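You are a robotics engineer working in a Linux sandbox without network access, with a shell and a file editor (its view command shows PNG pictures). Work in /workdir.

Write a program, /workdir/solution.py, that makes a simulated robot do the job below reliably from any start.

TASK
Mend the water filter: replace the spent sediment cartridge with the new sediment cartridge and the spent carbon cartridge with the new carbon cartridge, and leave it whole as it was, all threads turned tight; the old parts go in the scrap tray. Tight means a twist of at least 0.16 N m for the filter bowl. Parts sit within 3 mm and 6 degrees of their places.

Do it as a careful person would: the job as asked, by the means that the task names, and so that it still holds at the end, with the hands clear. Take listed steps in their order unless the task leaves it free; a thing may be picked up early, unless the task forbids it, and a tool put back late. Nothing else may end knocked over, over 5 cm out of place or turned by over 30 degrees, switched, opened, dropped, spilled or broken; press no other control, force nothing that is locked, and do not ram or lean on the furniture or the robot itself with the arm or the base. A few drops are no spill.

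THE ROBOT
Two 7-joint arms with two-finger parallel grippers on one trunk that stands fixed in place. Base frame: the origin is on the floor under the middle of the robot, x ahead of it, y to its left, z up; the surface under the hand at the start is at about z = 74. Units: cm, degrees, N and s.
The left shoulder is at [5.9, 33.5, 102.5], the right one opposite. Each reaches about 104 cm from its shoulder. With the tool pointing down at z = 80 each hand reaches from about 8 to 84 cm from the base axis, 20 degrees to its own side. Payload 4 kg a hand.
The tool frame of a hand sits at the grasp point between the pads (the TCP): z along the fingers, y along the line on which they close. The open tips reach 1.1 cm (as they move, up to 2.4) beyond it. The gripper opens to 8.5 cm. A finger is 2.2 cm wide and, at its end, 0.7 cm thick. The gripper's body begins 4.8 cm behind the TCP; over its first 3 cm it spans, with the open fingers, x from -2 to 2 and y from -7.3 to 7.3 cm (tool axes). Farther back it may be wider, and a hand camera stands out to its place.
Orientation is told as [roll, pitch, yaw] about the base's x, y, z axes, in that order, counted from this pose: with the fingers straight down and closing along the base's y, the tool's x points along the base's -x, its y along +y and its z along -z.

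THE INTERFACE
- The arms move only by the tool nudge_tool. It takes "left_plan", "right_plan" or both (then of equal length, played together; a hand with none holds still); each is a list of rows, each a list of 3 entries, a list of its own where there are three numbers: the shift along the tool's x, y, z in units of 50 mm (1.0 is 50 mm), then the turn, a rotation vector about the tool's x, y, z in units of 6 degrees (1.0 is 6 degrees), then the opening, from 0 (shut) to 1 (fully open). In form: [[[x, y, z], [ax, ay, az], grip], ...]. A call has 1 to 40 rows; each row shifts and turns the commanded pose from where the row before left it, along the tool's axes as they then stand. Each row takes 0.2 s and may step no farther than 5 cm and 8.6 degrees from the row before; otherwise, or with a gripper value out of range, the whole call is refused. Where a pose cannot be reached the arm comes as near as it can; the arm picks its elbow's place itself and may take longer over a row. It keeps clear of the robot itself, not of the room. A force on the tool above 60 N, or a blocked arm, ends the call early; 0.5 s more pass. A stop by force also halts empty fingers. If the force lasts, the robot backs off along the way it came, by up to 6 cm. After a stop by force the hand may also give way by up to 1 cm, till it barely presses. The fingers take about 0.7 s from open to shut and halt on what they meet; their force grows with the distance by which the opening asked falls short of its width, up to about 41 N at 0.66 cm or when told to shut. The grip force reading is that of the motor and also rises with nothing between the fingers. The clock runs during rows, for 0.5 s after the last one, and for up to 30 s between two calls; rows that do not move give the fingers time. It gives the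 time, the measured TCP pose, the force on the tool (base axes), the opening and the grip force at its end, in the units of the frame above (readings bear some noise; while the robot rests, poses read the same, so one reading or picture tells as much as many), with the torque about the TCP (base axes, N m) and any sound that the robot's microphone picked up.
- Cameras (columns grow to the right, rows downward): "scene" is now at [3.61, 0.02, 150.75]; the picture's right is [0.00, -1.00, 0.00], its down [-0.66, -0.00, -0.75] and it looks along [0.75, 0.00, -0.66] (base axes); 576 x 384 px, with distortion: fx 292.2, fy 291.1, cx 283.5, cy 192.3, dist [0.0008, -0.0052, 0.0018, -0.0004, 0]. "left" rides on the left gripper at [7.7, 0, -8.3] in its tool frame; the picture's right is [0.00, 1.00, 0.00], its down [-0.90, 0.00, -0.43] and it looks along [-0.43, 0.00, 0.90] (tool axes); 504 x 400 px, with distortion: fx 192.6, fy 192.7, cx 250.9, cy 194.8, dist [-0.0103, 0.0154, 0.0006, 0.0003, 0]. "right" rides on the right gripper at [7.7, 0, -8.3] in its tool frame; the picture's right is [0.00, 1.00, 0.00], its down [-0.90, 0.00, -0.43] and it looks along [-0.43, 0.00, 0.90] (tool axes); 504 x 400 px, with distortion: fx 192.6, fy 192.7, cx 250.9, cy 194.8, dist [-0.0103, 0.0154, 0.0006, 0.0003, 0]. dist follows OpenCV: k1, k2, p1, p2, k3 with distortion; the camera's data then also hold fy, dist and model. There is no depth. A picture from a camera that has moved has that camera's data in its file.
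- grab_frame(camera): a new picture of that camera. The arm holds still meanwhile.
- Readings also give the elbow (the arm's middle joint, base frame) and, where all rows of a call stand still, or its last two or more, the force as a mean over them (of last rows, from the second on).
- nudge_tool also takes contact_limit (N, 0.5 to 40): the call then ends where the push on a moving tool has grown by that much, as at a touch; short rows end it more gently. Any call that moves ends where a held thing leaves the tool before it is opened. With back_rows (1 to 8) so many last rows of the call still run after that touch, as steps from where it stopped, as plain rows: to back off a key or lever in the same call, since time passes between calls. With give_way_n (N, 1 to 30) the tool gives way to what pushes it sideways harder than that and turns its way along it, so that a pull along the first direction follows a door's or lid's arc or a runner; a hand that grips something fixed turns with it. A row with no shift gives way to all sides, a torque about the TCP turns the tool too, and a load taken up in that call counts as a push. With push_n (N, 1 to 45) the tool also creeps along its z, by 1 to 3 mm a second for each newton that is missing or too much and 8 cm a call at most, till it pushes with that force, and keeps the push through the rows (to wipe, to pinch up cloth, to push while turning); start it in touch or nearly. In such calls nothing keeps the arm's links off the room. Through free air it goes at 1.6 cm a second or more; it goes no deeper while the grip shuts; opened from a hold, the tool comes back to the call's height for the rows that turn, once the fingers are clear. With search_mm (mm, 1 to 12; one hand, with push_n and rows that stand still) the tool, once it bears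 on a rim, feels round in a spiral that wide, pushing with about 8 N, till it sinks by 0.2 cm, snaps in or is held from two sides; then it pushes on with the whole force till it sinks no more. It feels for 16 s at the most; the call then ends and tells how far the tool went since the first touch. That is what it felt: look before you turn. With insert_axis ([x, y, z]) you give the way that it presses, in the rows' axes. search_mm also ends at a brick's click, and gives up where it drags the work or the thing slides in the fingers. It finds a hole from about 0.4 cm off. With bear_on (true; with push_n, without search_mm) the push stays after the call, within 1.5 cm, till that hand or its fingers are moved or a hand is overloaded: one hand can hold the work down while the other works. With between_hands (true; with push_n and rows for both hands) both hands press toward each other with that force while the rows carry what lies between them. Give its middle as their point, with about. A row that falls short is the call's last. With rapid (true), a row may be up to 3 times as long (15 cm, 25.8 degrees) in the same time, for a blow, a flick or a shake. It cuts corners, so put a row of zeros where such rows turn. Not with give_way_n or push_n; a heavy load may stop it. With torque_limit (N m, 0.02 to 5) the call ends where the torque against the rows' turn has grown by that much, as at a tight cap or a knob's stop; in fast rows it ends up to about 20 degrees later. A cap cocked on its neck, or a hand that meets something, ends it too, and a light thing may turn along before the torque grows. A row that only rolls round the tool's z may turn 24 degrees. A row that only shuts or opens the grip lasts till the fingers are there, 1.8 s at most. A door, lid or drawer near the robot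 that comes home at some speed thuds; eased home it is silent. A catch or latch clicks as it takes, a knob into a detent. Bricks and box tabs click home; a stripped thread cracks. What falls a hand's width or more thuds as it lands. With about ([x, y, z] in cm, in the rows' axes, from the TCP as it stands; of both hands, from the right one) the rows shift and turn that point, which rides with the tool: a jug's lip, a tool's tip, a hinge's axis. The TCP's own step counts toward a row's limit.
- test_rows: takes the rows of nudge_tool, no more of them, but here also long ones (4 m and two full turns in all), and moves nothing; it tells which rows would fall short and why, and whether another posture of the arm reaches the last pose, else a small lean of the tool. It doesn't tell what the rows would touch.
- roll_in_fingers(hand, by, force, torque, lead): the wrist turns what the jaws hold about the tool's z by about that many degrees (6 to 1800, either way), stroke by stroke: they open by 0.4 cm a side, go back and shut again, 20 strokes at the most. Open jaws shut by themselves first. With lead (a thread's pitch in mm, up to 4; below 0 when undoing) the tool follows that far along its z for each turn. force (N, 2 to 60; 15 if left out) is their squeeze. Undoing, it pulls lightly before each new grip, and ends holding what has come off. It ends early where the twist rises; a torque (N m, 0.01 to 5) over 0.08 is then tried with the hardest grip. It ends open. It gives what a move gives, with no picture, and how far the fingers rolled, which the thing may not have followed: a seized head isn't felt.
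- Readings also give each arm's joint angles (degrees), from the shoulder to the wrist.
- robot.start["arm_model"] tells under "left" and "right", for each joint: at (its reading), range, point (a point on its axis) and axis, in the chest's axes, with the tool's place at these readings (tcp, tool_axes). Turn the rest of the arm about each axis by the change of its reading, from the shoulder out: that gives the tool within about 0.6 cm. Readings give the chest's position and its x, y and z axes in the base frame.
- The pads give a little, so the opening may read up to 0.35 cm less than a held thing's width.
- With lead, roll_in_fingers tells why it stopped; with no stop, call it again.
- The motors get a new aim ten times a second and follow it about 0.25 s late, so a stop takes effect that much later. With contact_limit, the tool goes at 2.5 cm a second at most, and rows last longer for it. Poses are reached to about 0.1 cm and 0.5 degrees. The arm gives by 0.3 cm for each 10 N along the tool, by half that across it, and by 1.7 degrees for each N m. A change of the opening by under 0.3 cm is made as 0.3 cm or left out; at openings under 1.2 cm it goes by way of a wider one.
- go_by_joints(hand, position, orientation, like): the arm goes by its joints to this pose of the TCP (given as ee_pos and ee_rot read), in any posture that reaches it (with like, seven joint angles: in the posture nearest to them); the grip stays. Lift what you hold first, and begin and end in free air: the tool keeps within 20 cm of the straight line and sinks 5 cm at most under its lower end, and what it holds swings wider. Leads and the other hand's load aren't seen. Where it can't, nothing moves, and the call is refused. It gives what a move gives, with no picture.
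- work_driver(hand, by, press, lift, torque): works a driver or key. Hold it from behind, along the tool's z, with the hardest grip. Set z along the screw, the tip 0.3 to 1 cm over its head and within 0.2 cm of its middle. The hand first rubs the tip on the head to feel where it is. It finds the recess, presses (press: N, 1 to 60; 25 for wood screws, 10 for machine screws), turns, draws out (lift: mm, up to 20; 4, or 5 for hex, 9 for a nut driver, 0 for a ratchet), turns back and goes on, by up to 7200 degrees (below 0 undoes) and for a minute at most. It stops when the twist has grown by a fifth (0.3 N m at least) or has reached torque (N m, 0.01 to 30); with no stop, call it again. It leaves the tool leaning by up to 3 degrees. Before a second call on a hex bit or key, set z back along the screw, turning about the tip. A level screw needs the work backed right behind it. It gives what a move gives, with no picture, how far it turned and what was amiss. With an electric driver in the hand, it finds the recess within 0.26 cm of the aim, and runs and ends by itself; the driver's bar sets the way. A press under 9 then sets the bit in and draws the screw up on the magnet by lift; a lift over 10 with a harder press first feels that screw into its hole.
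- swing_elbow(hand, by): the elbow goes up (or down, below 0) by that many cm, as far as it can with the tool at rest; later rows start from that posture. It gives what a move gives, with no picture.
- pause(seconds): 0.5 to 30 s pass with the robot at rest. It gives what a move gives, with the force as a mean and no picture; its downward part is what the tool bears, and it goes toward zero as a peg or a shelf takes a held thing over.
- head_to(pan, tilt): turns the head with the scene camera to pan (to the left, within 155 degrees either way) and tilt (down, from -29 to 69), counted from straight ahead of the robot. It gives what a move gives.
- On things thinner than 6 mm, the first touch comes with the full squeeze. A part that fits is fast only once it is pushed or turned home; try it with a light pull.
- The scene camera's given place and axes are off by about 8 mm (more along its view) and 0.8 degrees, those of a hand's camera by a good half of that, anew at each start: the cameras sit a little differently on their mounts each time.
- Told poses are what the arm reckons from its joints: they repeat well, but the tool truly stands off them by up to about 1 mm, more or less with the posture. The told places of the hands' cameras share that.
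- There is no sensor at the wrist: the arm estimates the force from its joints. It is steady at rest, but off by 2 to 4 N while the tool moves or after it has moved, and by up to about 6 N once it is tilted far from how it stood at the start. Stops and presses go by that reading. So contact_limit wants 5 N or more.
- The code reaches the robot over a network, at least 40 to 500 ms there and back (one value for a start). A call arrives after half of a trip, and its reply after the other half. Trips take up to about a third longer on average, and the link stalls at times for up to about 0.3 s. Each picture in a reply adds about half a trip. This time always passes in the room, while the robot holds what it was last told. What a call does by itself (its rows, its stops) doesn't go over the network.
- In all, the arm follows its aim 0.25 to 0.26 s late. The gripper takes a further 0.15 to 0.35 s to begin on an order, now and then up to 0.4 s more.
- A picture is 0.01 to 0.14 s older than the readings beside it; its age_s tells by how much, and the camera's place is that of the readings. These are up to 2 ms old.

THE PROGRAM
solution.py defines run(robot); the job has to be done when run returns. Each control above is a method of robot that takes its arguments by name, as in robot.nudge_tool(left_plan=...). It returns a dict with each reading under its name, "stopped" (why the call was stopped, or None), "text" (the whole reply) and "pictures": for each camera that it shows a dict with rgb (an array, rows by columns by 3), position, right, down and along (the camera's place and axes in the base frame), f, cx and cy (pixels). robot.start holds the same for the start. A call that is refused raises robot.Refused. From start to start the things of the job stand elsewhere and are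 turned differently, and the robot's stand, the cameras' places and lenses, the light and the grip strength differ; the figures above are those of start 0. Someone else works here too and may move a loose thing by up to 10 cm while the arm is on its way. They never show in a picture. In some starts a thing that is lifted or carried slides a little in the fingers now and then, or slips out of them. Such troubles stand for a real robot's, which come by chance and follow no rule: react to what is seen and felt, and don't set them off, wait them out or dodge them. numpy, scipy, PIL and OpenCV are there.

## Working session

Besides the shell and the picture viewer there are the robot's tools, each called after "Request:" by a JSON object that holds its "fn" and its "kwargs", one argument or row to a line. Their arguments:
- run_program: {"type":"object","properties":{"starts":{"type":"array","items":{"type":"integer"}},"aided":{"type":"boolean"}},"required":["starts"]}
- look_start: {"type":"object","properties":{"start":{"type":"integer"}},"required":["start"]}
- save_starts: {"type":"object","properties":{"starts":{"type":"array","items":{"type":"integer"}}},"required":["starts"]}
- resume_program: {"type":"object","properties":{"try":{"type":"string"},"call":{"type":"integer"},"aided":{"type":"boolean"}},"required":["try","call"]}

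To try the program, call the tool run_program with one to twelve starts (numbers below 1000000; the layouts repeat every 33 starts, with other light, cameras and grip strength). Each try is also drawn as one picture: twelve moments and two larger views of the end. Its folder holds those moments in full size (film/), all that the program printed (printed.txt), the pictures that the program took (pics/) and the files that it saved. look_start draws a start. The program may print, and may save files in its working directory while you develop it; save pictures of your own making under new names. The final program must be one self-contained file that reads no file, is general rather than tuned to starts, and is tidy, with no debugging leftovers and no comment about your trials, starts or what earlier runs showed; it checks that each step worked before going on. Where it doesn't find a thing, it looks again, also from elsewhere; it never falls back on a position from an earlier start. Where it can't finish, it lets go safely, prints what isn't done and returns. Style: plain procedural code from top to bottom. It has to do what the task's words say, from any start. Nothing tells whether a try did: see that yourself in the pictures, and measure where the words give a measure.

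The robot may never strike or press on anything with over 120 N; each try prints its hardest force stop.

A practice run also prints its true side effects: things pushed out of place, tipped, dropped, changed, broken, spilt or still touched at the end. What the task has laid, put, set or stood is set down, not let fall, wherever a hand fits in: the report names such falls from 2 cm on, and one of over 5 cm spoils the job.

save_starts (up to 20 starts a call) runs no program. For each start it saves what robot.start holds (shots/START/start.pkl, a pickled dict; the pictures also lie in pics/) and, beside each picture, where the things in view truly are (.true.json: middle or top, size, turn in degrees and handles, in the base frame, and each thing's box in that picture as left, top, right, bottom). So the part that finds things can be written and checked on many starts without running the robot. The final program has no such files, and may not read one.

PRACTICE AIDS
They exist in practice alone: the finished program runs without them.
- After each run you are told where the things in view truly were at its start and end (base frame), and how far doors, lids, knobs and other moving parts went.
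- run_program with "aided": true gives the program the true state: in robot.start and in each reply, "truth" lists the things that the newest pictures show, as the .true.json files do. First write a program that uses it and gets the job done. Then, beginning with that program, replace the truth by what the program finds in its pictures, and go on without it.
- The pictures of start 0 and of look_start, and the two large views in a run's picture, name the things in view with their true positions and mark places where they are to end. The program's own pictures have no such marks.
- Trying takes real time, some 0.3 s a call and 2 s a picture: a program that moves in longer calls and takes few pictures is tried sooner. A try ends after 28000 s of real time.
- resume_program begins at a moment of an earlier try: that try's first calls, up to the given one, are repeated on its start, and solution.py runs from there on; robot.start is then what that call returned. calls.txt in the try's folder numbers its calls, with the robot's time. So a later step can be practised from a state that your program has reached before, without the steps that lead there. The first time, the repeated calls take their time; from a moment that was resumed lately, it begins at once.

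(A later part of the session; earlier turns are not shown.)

```bash
cd /workdir/dev && cat p_2arm.py p_3plan.py
```

```text
# ---------------------------------------------------------------- what is where

def reading(hand, what):
    return state['readings'][f'{hand}_{what}']


def pose(holder):
    """The place and axes of a hand's TCP, or of a thing."""
    if holder in HANDS:
        return np.array(reading(holder, 'ee_pos'), float), Rotation.from_euler('xyz', reading(holder, 'ee_rot'), degrees=True).as_matrix() @ DOWN
    return things[holder]['centre'], things[holder]['axes']


def load_of(hand):
    return next((name for name, thing in things.items() if thing['holder'] == hand), None)


def follow_holders():
    for thing in things.values():
        if thing['holder']:
            place, axes = pose(thing['holder'])
            thing['centre'], thing['axes'] = place + axes @ thing['local'][0], axes @ thing['local'][1]


def believe(name, found, rough=False):
    """Take over a measured pose."""
    thing = things[name]
    thing.update(centre=found['centre'], axes=found['axes'], rough=rough)
    if thing['holder']:
        place, axes = pose(thing['holder'])
        thing['local'] = (found['centre'] - place) @ axes, axes.T @ found['axes']
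    elif name in CARTRIDGES and abs(thing['axes'][2, 2]) < 0.07 and thing['centre'][2] < TABLE + 1.85 and not in_tray(name):
        thing.update(centre=np.r_[thing['centre'][:2], TABLE + 1.53], axes=axes_around(level(heading_of(thing['axes'][:, 2]))))
    follow_holders()


def in_socket(name, height=None):
    """A part as it stands when it has just been put into or onto its socket."""
    place, axes = pose('manifold')
    height = height or (SEATED if name in CARTRIDGES else BOWL_LOOSE)
    return new_thing(solids_of(name), place + axes @ [SOCKETS[kind_of(name)], 0, height], axes)


def mount(name, height=None):
    things[name]['holder'] = 'manifold'
    believe(name, in_socket(name, height))


def mounted(name):
    return things[name]['holder'] == 'manifold'


def in_tray(name):
    place, axes = pose('tray')
    return not things[name]['holder'] and (np.abs((things[name]['centre'] - place) @ axes) < [7.5, 6.0, 5.5]).all()


def kind_of(name):
    return next(kind for kind in SOCKETS if kind in name)


def balls_of(hand, opening=None):
    """The balls of a hand and its load, in the tool frame."""
    balls = gripper_balls(reading(hand, 'grip_width') if opening is None else opening)
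    name = load_of(hand)
    return np.vstack([balls, load_balls(things[name]['solids'], *things[name]['local'])]) if name else balls


def placed(balls, places, axes):
    return places[..., None, :] + balls[:, :3] @ np.swapaxes(axes, -1, -2)


def clearance(balls, places, axes, others):
    """For each tool pose, the least gap between the balls and the things."""
    return (distance_to_things(others, placed(balls, places, axes)) - balls[:, 3]).min(-1)


def lowest(balls, places, axes):
    return (placed(balls, places, axes)[..., 2] - balls[:, 3]).min(-1)


# ---------------------------------------------------------------- moving

def command(control, **arguments):
    robot = state['robot']
    try:
        reply = getattr(robot, control)(**arguments)
    except robot.Refused as refusal:
        raise Mishap(f'{control} was refused: {refusal}')
    if 'left_ee_pos' in reply:
        state['readings'] = reply
        follow_holders()
        for hand in HANDS:
            name = load_of(hand)
            if name and (reading(hand, 'grip_width') < 1.5 or 'left the tool' in (reply['stopped'] or '')):
                things[name].update(holder=None, rough=True, centre=np.r_[things[name]['centre'][:2], TABLE + 1.5])
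                raise Mishap(f'the {name} slipped out of the fingers')
    return reply


def look(camera):
    picture = command('grab_frame', camera=camera)['pictures'][camera]
    balls = [(gripper_balls(reading(hand, 'grip_width')), hand) for hand in HANDS]
    return develop(picture, camera, np.vstack([np.column_stack([placed(b, *pose(hand)), b[:, 3]]) for b, hand in balls]))


def row(hand, shift=(0, 0, 0), turn=(0, 0, 0)):
    return [[float(v) / 5 for v in shift], [float(v) / 6 for v in turn], arms[hand]['opening'] / FULL_OPENING]


def rows_through(hand, poses, stride=4.5, swing=8.0):
    """Rows from the present pose through these poses."""
    place, axes = pose(hand)
    rows = []
    for next_place, next_axes in poses:
        turn = Rotation.from_matrix(axes.T @ next_axes).as_rotvec()
        count = int(max(np.linalg.norm(next_place - place) / stride, np.degrees(np.linalg.norm(turn)) / swing)) + 1
        rows += [row(hand, (next_place - place) @ axes @ Rotation.from_rotvec(turn * k / count).as_matrix() / count,
                     np.degrees(turn) / count) for k in range(count)]
        place, axes = next_place, next_axes
    return rows


def play(hand, rows, **limits):
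    """Play rows; True if one of the limits stopped them."""
    for first in range(0, len(rows), 40):
        reply = command('nudge_tool', **{f'{hand}_plan': rows[first:first + 40]}, **limits)
        if reply['stopped'] and limits and 'blocked' not in reply['stopped']:
            return True
        if reply['stopped'] or 'out of reach' in reply['text']:
            raise Mishap(f"the {hand} arm did not get through: {reply['stopped'] or 'out of reach'}")
    return False


def within_reach(hand, rows):
    return 'fall short' not in command('test_rows', **{f'{hand}_plan': rows})['text']


def set_opening(hand, opening):
    arms[hand]['opening'] = min(float(opening), FULL_OPENING)
    play(hand, [row(hand)] * 2)


def settle_at(hand, place, axes):
    """Go to a nearby pose in free air, and make up for what the first move leaves."""
    for _ in range(3):
        now, now_axes = pose(hand)
        if np.linalg.norm(now - place) < 0.07 and np.abs(now_axes - axes).max() < 0.008:
            return
        play(hand, rows_through(hand, [(place, axes)], 2.0))


def feel_way(hand, place, axes, beyond=0.0, force=6):
    """Go straight to a place, or that far beyond it, unless something is touched twice at the same spot.

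    Returns how far short of the place the tool stands.
    """
    way = unit(place - pose(hand)[0] + 1e-9)
    touched_at = None
    for _ in range(4):
        slow = min(1.2 if beyond else 0.3, (place - pose(hand)[0]) @ way)
        stops = np.linspace(-slow, beyond, int(max(slow + beyond, 0) / 0.16) + 2)
        stopped = play(hand, rows_through(hand, [(place + stop * way, axes) for stop in stops]), contact_limit=force)
        short = (place - pose(hand)[0]) @ way
        if not stopped or short < 0.25 or touched_at is not None and abs(short - touched_at) < 0.35:
            break
        touched_at = short
        play(hand, rows_through(hand, [(pose(hand)[0] - 0.6 * way, axes)]))
    return short


def wrist_offset(hand, places, axes):
    return places - arms[hand]['lengths'][2] * axes[..., 2] - arms[hand]['shoulder']


def posture(hand, places, axes):
    """With the elbow up: the wrist's distance from the shoulder, its bend, its roll about the tool's z,
    the forearm's swivel, and the upper arm's pitch from the vertical."""
    upper, fore, _ = arms[hand]['lengths']
    offset = wrist_offset(hand, places, axes)
    span, out = np.linalg.norm(offset, axis=-1), unit(offset)
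    dip, climb = (np.arccos(np.clip((span ** 2 + a ** 2 - b ** 2) / (2 * span * a), -1, 1)) for a, b in ((fore, upper), (upper, fore)))
    cos, sin = np.cos(dip)[..., None], np.sin(dip)[..., None]
    below = unit(out * out[..., 2:] - UP)
    tool = np.stack([below * cos - out * sin, np.cross(out, below), out * cos + below * sin], -2) @ axes
    return (span, np.degrees(np.arccos(np.clip(tool[..., 2, 2], -1, 1))), -heading_of(tool[..., 2, :]), heading_of(tool[..., 2]),
            np.degrees(np.arccos(out[..., 2]) - climb))


def raise_elbow(hand):
    """Left to itself the elbow drifts sideways, towards the room or the end of a joint."""
    top = arms[hand]['shoulder'][2] + arms[hand]['lengths'][0] * np.cos(np.radians(posture(hand, *pose(hand))[4]))
    for _ in range(3):
        before = reading(hand, 'elbow')[2]
        if before > top - 1.0:
            return
        command('swing_elbow', hand=hand, by=30)
        if reading(hand, 'elbow')[2] < before + 0.2:
            return


def wrist_roll(hand):
    return reading(hand, 'joint angles')[6] * arms[hand]['signs'][1]


def rolls_along(hand, places, axes):
    """The wrist's roll to be expected along a path that starts at the present pose."""
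    rolls = np.degrees(np.unwrap(np.radians(posture(hand, places, axes)[2])))
    return wrist_roll(hand) + rolls - rolls[0]


def room_to_rise(hand, places, axes, ways):
    """How far the tool can go along these ways before the arm is stretched out."""
    offset = wrist_offset(hand, places, axes)
    ahead = (offset * ways).sum(-1)
    return np.sqrt(np.maximum(ahead ** 2 + MAX_SPAN ** 2 - (offset ** 2).sum(-1), 0)) - ahead


def way_out(axes):
    """The steepest way up that keeps to the plane between the fingers."""
    return unit(UP - axes[..., 1] * axes[..., 2:, 1])


def rise(hand):
    """Take the hand and its load straight up from among the things."""
    place, axes = pose(hand)
    way = way_out(axes)
    height = min(HEADROOM - lowest(balls_of(hand), place, axes), room_to_rise(hand, place, axes, way))
    if height > 0.7:
        play(hand, rows_through(hand, [(place + 1.5 * way * min(height / 3, 1), axes), (place + height * way, axes)], 2.0))


def lean_and_spin(axes):
    """A tool's orientation as a rotation vector that leans it, and its yaw before that."""
    lean = unit(np.cross(-UP, axes[:, 2]) + 1e-12) * np.arccos(np.clip(-axes[2, 2], -1, 1))
    return lean, heading_of((Rotation.from_rotvec(-lean).as_matrix() @ axes @ DOWN)[:, 0])


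def routes(hand, goal, goal_axes):
    """Clear paths to a pose, from the straightest to those that go up, back towards the shoulder, or inwards."""
    start, start_axes = pose(hand)
    (lean, spin), (goal_lean, goal_spin) = lean_and_spin(start_axes), lean_and_spin(goal_axes)
    balls = balls_of(hand, max(reading(hand, 'grip_width'), arms[hand]['opening']))
    for up, back, inwards in ((0, 0, 0), (4, 0, 0), (0, 6, 0), (0, -6, 0), (2, 0, 9), (5, 8, 0), (10, 12, 0), (5, -8, 12), (5, 18, 0), (14, 22, 0)):
        for turn in wrapped(goal_spin - spin) + np.array([0, -360, 360]):
            count = int(np.clip(max(np.linalg.norm(goal - start) / 4, abs(turn) / 7, np.linalg.norm(goal_lean - lean) * 9,
                                    up + abs(back) + inwards), 2, 36))
            share = np.linspace(0, 1, count + 1)[:, None]
            places = start + share * (goal - start)
            detour = back * unit((arms[hand]['shoulder'] - places) * [1, 1, 0]) + [0, -inwards * HANDS[hand], up]
            places = places + np.minimum(4 * np.minimum(share, 1 - share), 1) * detour
            axes = Rotation.from_rotvec(lean + share * (goal_lean - lean)).as_matrix() @ turn_about(UP, spin + share[:, 0] * turn) @ DOWN
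            span, bend, _, _, pitch = posture(hand, places, axes)
            if abs(rolls_along(hand, places, axes)[-1]) > 200 or span.max() > MAX_SPAN + 0.5 or bend.max() > 120:
                continue
            margins = ((clearance(balls, places, axes, all_but(hand) + [other_arm(hand)]), 2.0, 0.1),
                       (lowest(balls, places, axes), HEADROOM - 0.5, 0.5), (span, MIN_SPAN, 0.5), (pitch, MIN_PITCH, 1.0),
                       (from_table_edge(places), 12.0 if load_of(hand) else -np.inf, 1.0))
            if all(values.min() > min(wanted, values[0] - slack, values[-1] - slack) for values, wanted, slack in margins):
                yield list(zip(places[1:], axes[1:]))


def follow_route(hand, place, axes, onward=()):
    """Take the first route that the arm can follow, and the onward poses after it; False if there is none."""
    raise_elbow(hand)
    for path in routes(hand, place, axes):
        if within_reach(hand, rows_through(hand, path + list(onward), 99, 170)):
            for leg in np.array_split(np.arange(len(path)), len(path) // 18 + 1):
                play(hand, rows_through(hand, [path[k] for k in leg], 2.5 if load_of(hand) else 4.5) + [row(hand)])
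                raise_elbow(hand)
            return True
    return False


def pointing_down(hand, place, roll, lean=0.0):
    """Tool axes over a place with this roll of the wrist, the fingers leaning away from the shoulder."""
    heading = heading_of(place - arms[hand]['shoulder'])
    return turn_about(level(heading - 90), lean) @ turn_about(UP, heading + 180 - roll) @ DOWN


def resting_place(hand):
    """It lies clear of the wall, and with a load over the table."""
    x, y, _ = things['table']['centre']
    outwards = TABLE_TOP[1] + y * HANDS[hand]
    if load_of(hand):
        return np.array([max(x - 24, 50), min(35, outwards - 18) * HANDS[hand], 98])
    return np.array([42, min(44, outwards - 14) if hand == 'left' else -44, 95])


def other_arm(hand):
    return new_thing(RESTING_ARM, resting_place('left' if hand == 'right' else 'right'), np.eye(3))


def unwind(hand, place, roll):
    """Go by the joints to the plainest posture over a place: elbow up, fingers down, with this roll of the wrist."""
    axes = pointing_down(hand, place, roll)
    _, bend, _, _, pitch = posture(hand, place, axes)
    swing_sign, roll_sign = arms[hand]['signs']
    joints = [swing_sign * heading_of(place - arms[hand]['shoulder']), pitch, 0, 180 - pitch - bend, 0, bend, roll_sign * roll]
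    command('go_by_joints', hand=hand, position=place.tolist(), like=[float(angle) for angle in joints],
            orientation=Rotation.from_matrix(axes @ DOWN).as_euler('xyz', degrees=True).tolist())


def park(hand):
    """Take a hand off to its own side, out of the way and out of the scene camera's view."""
    place = resting_place(hand)
    if np.linalg.norm(pose(hand)[0] - place) < 3:
        return
    rise(hand)
    roll = np.clip(wrist_roll(hand), -120, 120)
    if not any(follow_route(hand, place, pointing_down(hand, place, roll + more)) for more in (0, 45, -45)):
        if not load_of(hand):
            follow_route(hand, pose(hand)[0] * [0.85, 0.85, 0] + 102 * UP, pose(hand)[1])
        unwind(hand, place, roll)


def travel(hand, place, axes, onward=()):
    """Bring a hand to a pose above the things, from which it can go on to the onward poses."""
    for other in HANDS.keys() - {hand}:
        park(other)
    if np.linalg.norm(pose(hand)[0] - place) > 3:
        rise(hand)
    if not follow_route(hand, place, axes, onward):
        park(hand)
        unwind(hand, resting_place(hand), 0)
        if not follow_route(hand, place, axes, onward):
            raise Mishap(f'the {hand} arm finds no way to {place.round()}')


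# ---------------------------------------------------------------- keeping track of the things

def view_from_above(hand, target, roll):
    """A picture of a spot on the table, taken with this roll of the wrist."""
    target = np.r_[target[:2], TABLE + 3]
    distance = np.linalg.norm((target - arms[hand]['shoulder'])[:2])
< truncated lines 336-337 >
...down(hand, target, roll, lean)
    place = target - 17 * axes[:, 2]
    arms[hand]['opening'] = FULL_OPENING
    balls = gripper_balls(FULL_OPENING)
    place = place + max(HEADROOM + 1 - lowest(balls, place, axes), 0) * UP
    for _ in range(12):
        if clearance(balls, place, axes, [things['leaflet'], things['table']]) < 3 or posture(hand, place, axes)[0] > MAX_SPAN - 1:
            place = place + 2 * unit([42, 18 * HANDS[hand], 0] - place * [1, 1, 0])
    travel(hand, place, axes)
    return look(hand)


def views_from_above(hand, target, rolls):
    return [view_from_above(hand, target, roll) for roll in np.multiply(rolls, np.copysign(1, wrist_roll(hand)))]


def confirm(views, name, lenient=False):
    """Measure a thing again near where it is thought to be; False if it is not seen there.

    If lenient, a thing that would lie out of sight passes too.
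    """
    thing = things[name]
    found, sure = measure(views, name, model_of(name), leeway(5, 1, 2, 0.2) if thing['rough'] and name not in FURNITURE else leeway(5, 1))
    out_of_sight = found['points_seen'] < 30
    if sure < SURE and name in FURNITURE:
        found, sure = search(views, name)
    if sure < SURE:
        return lenient and out_of_sight
    glimpse = found['points_seen'] < (90 if name in FURNITURE else 30)
    if thing['rough'] or not glimpse or np.linalg.norm(found['centre'] - thing['centre']) > 0.5:
        believe(name, found)
    return True


def confirm_mounted(views, name):
    """Mount a part if the views show it on its socket. A bowl at an odd height has missed the thread."""
    home = in_socket(name)
    fits = [measure(views, name, shifted(home, np.r_[0, 0, 0, rise * UP]), leeway(0, 0.15, 1.5, 0.5))
            for rise in ((0,) if name in CARTRIDGES else (0, -1, 1))]
    found, sure = max(fits, key=lambda entry: entry[1])
    off = found['centre'] - home['centre']
    if sure >= SURE and np.linalg.norm(off[:2]) < 0.5 and found['axes'][2, 2] > 0.99:
        if abs(off[2]) < 0.6:
            mount(name)
        elif name not in CARTRIDGES:
            mount(name, BOWL_LOOSE + off[2])
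            things[name]['cocked'] = True
    return mounted(name)


def places_to_look(name):
    """Where a thing is thought to be, where it was, then all over the table."""
    sweep = [np.array([x, y, TABLE], float) for x, y in ((55, 0), (55, -28), (75, -25), (72, 0), (75, 25), (55, 28))]
    return [spot for spot in [things[name]['centre']] + things[name].pop('was', []) if from_table_edge(spot) > -5] + sweep


def inspect(name):
    """Find a thing with a hand's camera."""
    for spot in places_to_look(name):
        views = views_from_above('left' if spot[1] > 0 else 'right', spot, (70, -70))
        if name not in FURNITURE and np.linalg.norm(spot - things['manifold']['centre']) < 20:
            if confirm(views, 'manifold') and confirm_mounted(views, name):
                return
        found, sure = search(views, name)
        if sure >= SURE and np.linalg.norm((found['centre'] - spot)[:2]) > 10:
            views = views_from_above('left' if found['centre'][1] > 0 else 'right', found['centre'], (70, -70))
            found, sure = search(views, name)
        if sure >= SURE:
            believe(name, found)
            return
    raise Mishap(f'the {name} is nowhere to be seen')


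def survey():
    """Look over the whole table and note roughly where anything that has moved is now."""
    for hand in HANDS:
        park(hand)
    state['overview'] = view = look('scene')
    believe('table', find_table(view))
    for name, thing in things.items():
        if thing['holder'] or name == 'table':
            continue
        found, sure = measure([view], name, model_of(name), leeway(3, 1))
        if not thing['rough'] and sure >= SURE and np.linalg.norm(found['centre'] - thing['centre']) < 1.2:
            continue
        found, sure = search([view], name)
        thing.update(rough=True, was=[thing['centre']])
        if sure > 0.35:
            believe(name, found, rough=True)


def calibrate(hand):
    """Measure the manifold from three sides, and with it how the hand's camera sits on its mount."""
    spots = places_to_look('manifold')
    views = views_from_above(hand, spots[state['setbacks'] // 2 % len(spots)], (130, 15, -100))
    guess, _ = search(views, 'manifold')
    if guess:
        found, sure = measure(views, 'manifold', guess, leeway(10, 2), calibrate=hand, reaches=(12, 8, 6, 4, 3, 2.5, 2.5))
        if sure >= 0.72:
            believe('manifold', found)
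            arms[hand]['calibrated'] = True
            return views
    mounts[hand] = np.zeros(6)
    raise Mishap(f'the {hand} camera did not get three like views of the manifold')


def tell_sockets_apart(views):
    """Of the two spent cartridges, the sediment one is the warmer in colour."""
    cool = [np.median([sample(view['cool'], project(view, things[f'spent {kind}']['centre'] + np.outer(np.linspace(0, 4, 9), UP)))
                       for view in views]) for kind in SOCKETS]
    if cool[0] > cool[1]:
        believe('manifold', shifted(things['manifold'], np.r_[np.pi * UP, 0, 0, 0]))


def get_bearings():
    """Calibrate all three cameras on the manifold."""
    for hand in HANDS:
        if not arms[hand]['calibrated']:
            tell_sockets_apart(calibrate(hand))
    for hand in HANDS:
        park(hand)
    measure([look('scene')], 'manifold', model_of('manifold'), leeway(0.1, 0.05), calibrate='scene', reaches=(12, 8, 6, 4, 3, 2.5))
    survey()
    state['oriented'] = True


# ---------------------------------------------------------------- choosing grips and poses

def grip(name, slant, depth):
    """A part's centre and axes in the tool frame.

    Its axis crosses the fingers at this depth beyond the TCP; with a positive slant its foot points
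    towards the camera's side.
    """
    axes = turn_about([0, 1, 0], slant) @ DOWN
    return depth * UP - (1.5 if name in CARTRIDGES else 6.1) * axes[:, 2], axes


def grips(name, where):
    """The ways to hold a part for carrying: (cost, slant, depth, opening).

    For a socket the camera has to see the part's foot and the manifold.
    """
    slants = {0: 0, 20: 0.1, 35: 0.3, 45: 0.7, 55: 2.0}
    if where != 'socket':
        slants.update({70: 2.5, 90: 2.5, -35: 2.5, -45: 2.5, -55: 3})
    depths = {0.6: 0, 1.55: 0.3, 2.1: 2.5} if name in CARTRIDGES else {0.0: 0, 0.8: 0.5}
    return [(a + b + c, slant, depth, width_of(name) + play) for slant, a in slants.items()
            for depth, b in depths.items() for play, c in ((2.4, 0), (1.3, 1.5))]


def width_of(name):
    return 3.0 if name in CARTRIDGES else 4.25


def goals(name, where):
    """Poses in which a part may be put down: (cost, centre, axes)."""
    thing = things[name]
    if where == 'here':
        ends = (1, -1) if name in CARTRIDGES and not mounted(name) else (1,)
        return [(0, thing['centre'], axes_around(end * thing['axes'][:, 2])) for end in ends]
    if where == 'socket':
        return [(0, in_socket(name)['centre'], np.eye(3))]
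    return tray_goals(name) if where == 'tray' else table_goals(name)


def tray_goals(name):
    """A cartridge lies best in one half of the tray, in line with its walls and clear of the other one."""
    place, axes = pose('tray')
    rest = [things[other] for other in things if other not in (name, 'tray')]
    offsets = np.array([(ahead, aside, 1.9) for ahead in (0, -1.5, 1.5) for aside in (-3.8, -2.8, -1.9, 0, 1.9, 2.8, 3.8)])
    found = []
    for turn in range(0, 360, 15):
        heading, askew = heading_of(axes[:, 0]) + turn, abs(wrapped(4 * turn)) / 4
        centres = place + offsets @ turn_about(UP, heading).T
        lines = centres[:, None] + np.outer(np.linspace(-4.5, 4.5, 7), level(heading))
        to_wall = (np.array([7.7, 6.2]) - np.abs((lines - place) @ axes)[..., :2]).min((1, 2)) - 1.3
        to_rest = distance_to_things(rest, lines).min(1) - 1.5
        costs = 5 * ramp(np.abs(offsets[:, 1]), 2.6, 0) + ramp(to_wall, 1, 0) + 2 * ramp(to_rest, 2, 0) + 8 * ramp(to_rest, 0, -2) + askew / 30
        found += [(costs[k], centres[k], axes_around(level(heading))) for k in np.flatnonzero(to_wall > 0)]
    return found


def table_goals(name):
    """Bare spots near a part's socket, yet out of the way of the work there.

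    Bowls had better stand. Cartridges had better lie pointing at a shoulder, not too near it.
    """
    spots, room = free_room(state['overview'])
    room = np.minimum(room, distance_to_things(all_but(name), spots + 2 * UP))
    for spot in state['bad spots']:
        room = np.minimum(room, np.linalg.norm(spots - spot, axis=1))
    to_sockets = np.min([np.linalg.norm((spots - in_socket(f'{kind} bowl')['centre'])[:, :2], axis=1) for kind in SOCKETS], axis=0)
    outwards = (spots - np.where(spots[:, 1:2] > 0, arms['left']['shoulder'], arms['right']['shoulder'])) * [1, 1, 0]
    costs = (0.6 * np.maximum(10 - room, 0) + 0.3 * np.maximum(18 - to_sockets, 0) + 9 * (room < 4.5)
             + 0.05 * np.linalg.norm(spots - in_socket(name)['centre'], axis=1) + 0.1 * np.maximum(spots[:, 0] - 60, 0)
             + 5 * ramp(np.linalg.norm(outwards, axis=1), 56, 42) * (name in CARTRIDGES))
    best = np.argsort(costs)[:40]
    (lying_cost, lying), (standing_cost, standing) = ((0, 1.55), (4, 4.5)) if name in CARTRIDGES else ((6, 2.9), (0, 0))
    return ([(costs[k] + lying_cost, spots[k] + lying * UP, axes_around(level(heading_of(outwards[k]) + turn)))
             for k in best[::4] for turn in (-15, 15, 165, 195)]
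            + [(costs[k] + standing_cost, spots[k] + standing * UP, np.eye(3)) for k in best])


def obstacles(hand, name, places):
    """What a hand that handles a part near these places has to keep clear of."""
    return [thing for other, thing in things.items()
            if other != name and (other == 'table' or np.linalg.norm(thing['centre'] - places, axis=-1).min() < 45)
            and not (mounted(other) and kind_of(other) == kind_of(name))
            and not (other in CARTRIDGES and in_tray(other))] + [other_arm(hand)]


def hallmark(places, axes):
    """A point behind the hand's camera, by which tool poses can be told apart."""
    return places + axes @ [8, 0, -15]


def best_pose(hand, name, local, opening, targets, where):
    """The cheapest tool pose that has a part, held like this, at one of the targets; None if there is none.

    Where the finger tips would land first, a part may be let go a little above the tray or the table.
    """
    if not targets:
        return None
    spins = turn_about(UP, np.arange(0, 360, 7.5))
    extra, centres, target_axes = (np.repeat(column, len(spins), axis=0) for column in zip(*targets))
    axes = target_axes @ np.tile(spins, (len(targets), 1, 1)) @ local[1].T
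    usable = (axes[:, 2, 2] < -0.5) & (np.abs(axes[:, 2, 1]) < 0.45)
    extra, centres, axes = extra[usable], centres[usable], axes[usable]
    places, ways = centres - axes @ local[0], way_out(axes)
    balls = np.vstack([gripper_balls(opening), gripper_balls(width_of(name))])
    early = np.clip(TABLE + 0.55 - lowest(balls, places, axes), 0, 1.2) * (where in ('tray', 'table'))
    places = places + early[:, None] * UP
    floor = lowest(balls, places, axes)
    crossing = np.max(-HANDS[hand] * np.array([places, places - arms[hand]['lengths'][2] * axes[..., 2]])[..., 1], axis=0)
    least_rise = 9.8 if name not in CARTRIDGES and (where == 'socket' or mounted(name)) else 7.0
    wanted = HEADROOM - np.minimum(floor, lowest(load_balls(things[name]['solids'], *local), places, axes))
    rises = np.minimum(wanted, room_to_rise(hand, places, axes, ways))
    low, high = posture(hand, places, axes), posture(hand, places + rises[:, None] * ways, axes)
    span, bend, roll, swivel, _ = np.maximum(np.abs(low), np.abs(high))
    least_span, least_bend, _, _, pitch = np.minimum(low, high)
    to_wall = clearance(balls[balls[:, 3] > 2], places, axes, [things['table']])
    costs = (extra + 3 * early + 0.15 * (wanted - rises) + ramp(crossing, 5, MAX_CROSSING) + 2 * ramp(to_wall, 6, 0)
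             + (np.arccos(np.clip(-axes[:, 2, 2], -1, 1)) / 0.8) ** 2 + 6 * np.abs(axes[:, 2, 1])
             + 1.5 * ramp(span, 64, MAX_SPAN) + 2 * ramp(low[0], 68, MAX_SPAN) + 2 * ramp(least_span, 36, MIN_SPAN)
             + 2 * ramp(bend, 95, 112) + 5 * ramp(least_bend, 28, 0) + 3 * ramp(roll, 125, 175) + 3 * ramp(swivel, 100, 160)
             + 2 * ramp(pitch, 16, MIN_PITCH) + 0.002 * np.abs(high[2] - wrist_roll(hand))
             + sum(2 * ramp(np.linalg.norm(hallmark(places, axes) - mark, axis=1), 12, 4) for mark in state['failed poses']))
    costs[(floor < TABLE + 0.05) | (rises < np.minimum(wanted, least_rise)) | (crossing > MAX_CROSSING) | (to_wall < 0.5)
          | (low[0] > MAX_SPAN) | (least_span < MIN_SPAN) | (pitch < MIN_PITCH) | (bend > 112) | (roll > 170) | (swivel > 165)] = np.inf
    ranked = np.argsort(costs)[:min(np.isfinite(costs).sum(), 400)]
    for first in range(0, len(ranked), 32):
        batch = ranked[first:first + 32]
        way_down = places[batch] + np.multiply.outer([0, 0.15, 0.35, 0.65, 1], rises[batch, None] * ways[batch])
        gaps = (distance_to_things(obstacles(hand, name, places[batch]), placed(balls, way_down, axes[batch])) - balls[:, 3]).min(0)
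        tips, bulk = gaps.min(1), gaps[:, balls[:, 3] > 1.5].min(1)
        totals = np.where((tips > 0.05) & (bulk > 0.5), costs[batch] + ramp(tips, 0.8, 0) + 3 * ramp(bulk, 3, 0.5), np.inf)
        k = batch[totals.argmin()]
        if np.isfinite(totals.min()):
            return dict(cost=totals.min(), hand=hand, local=local, opening=opening, place=places[k], axes=axes[k], rise=rises[k])
    return None


def plan_carry(name, where):
    """The hand, grip and pose that serve best both for taking a part and for putting it down."""
    here, there = goals(name, 'here'), goals(name, where)
    picks = [(cost, best_pose(hand, name, grip(name, slant, depth), opening, here, 'here'))
             for hand in HANDS for cost, slant, depth, opening in grips(name, where)]
    best, least = None, np.inf
    for cost, pick in sorted(((cost + pick['cost'], pick) for cost, pick in picks if pick), key=lambda pair: pair[0]):
        if cost + min((target[0] for target in there), default=0) > least:
            break
        drop = best_pose(pick['hand'], name, pick['local'], width_of(name) + 1.1, there, where)
        if drop and cost + drop['cost'] < least:
            best, least = pick, cost + drop['cost']
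    return best


def plan_turning(name):
    """A grip for turning a bowl on its socket: from straight above if an arm reaches so, else leaning."""
    for slant in (0, -20, -32):
        plans = [best_pose(hand, name, grip(name, slant, 0.0), 6.4, goals(name, 'here'), 'here') for hand in HANDS]
        if any(plans):
            return min(filter(None, plans), key=lambda plan: plan['cost'])
    raise Mishap(f'the {name} is out of reach')
```

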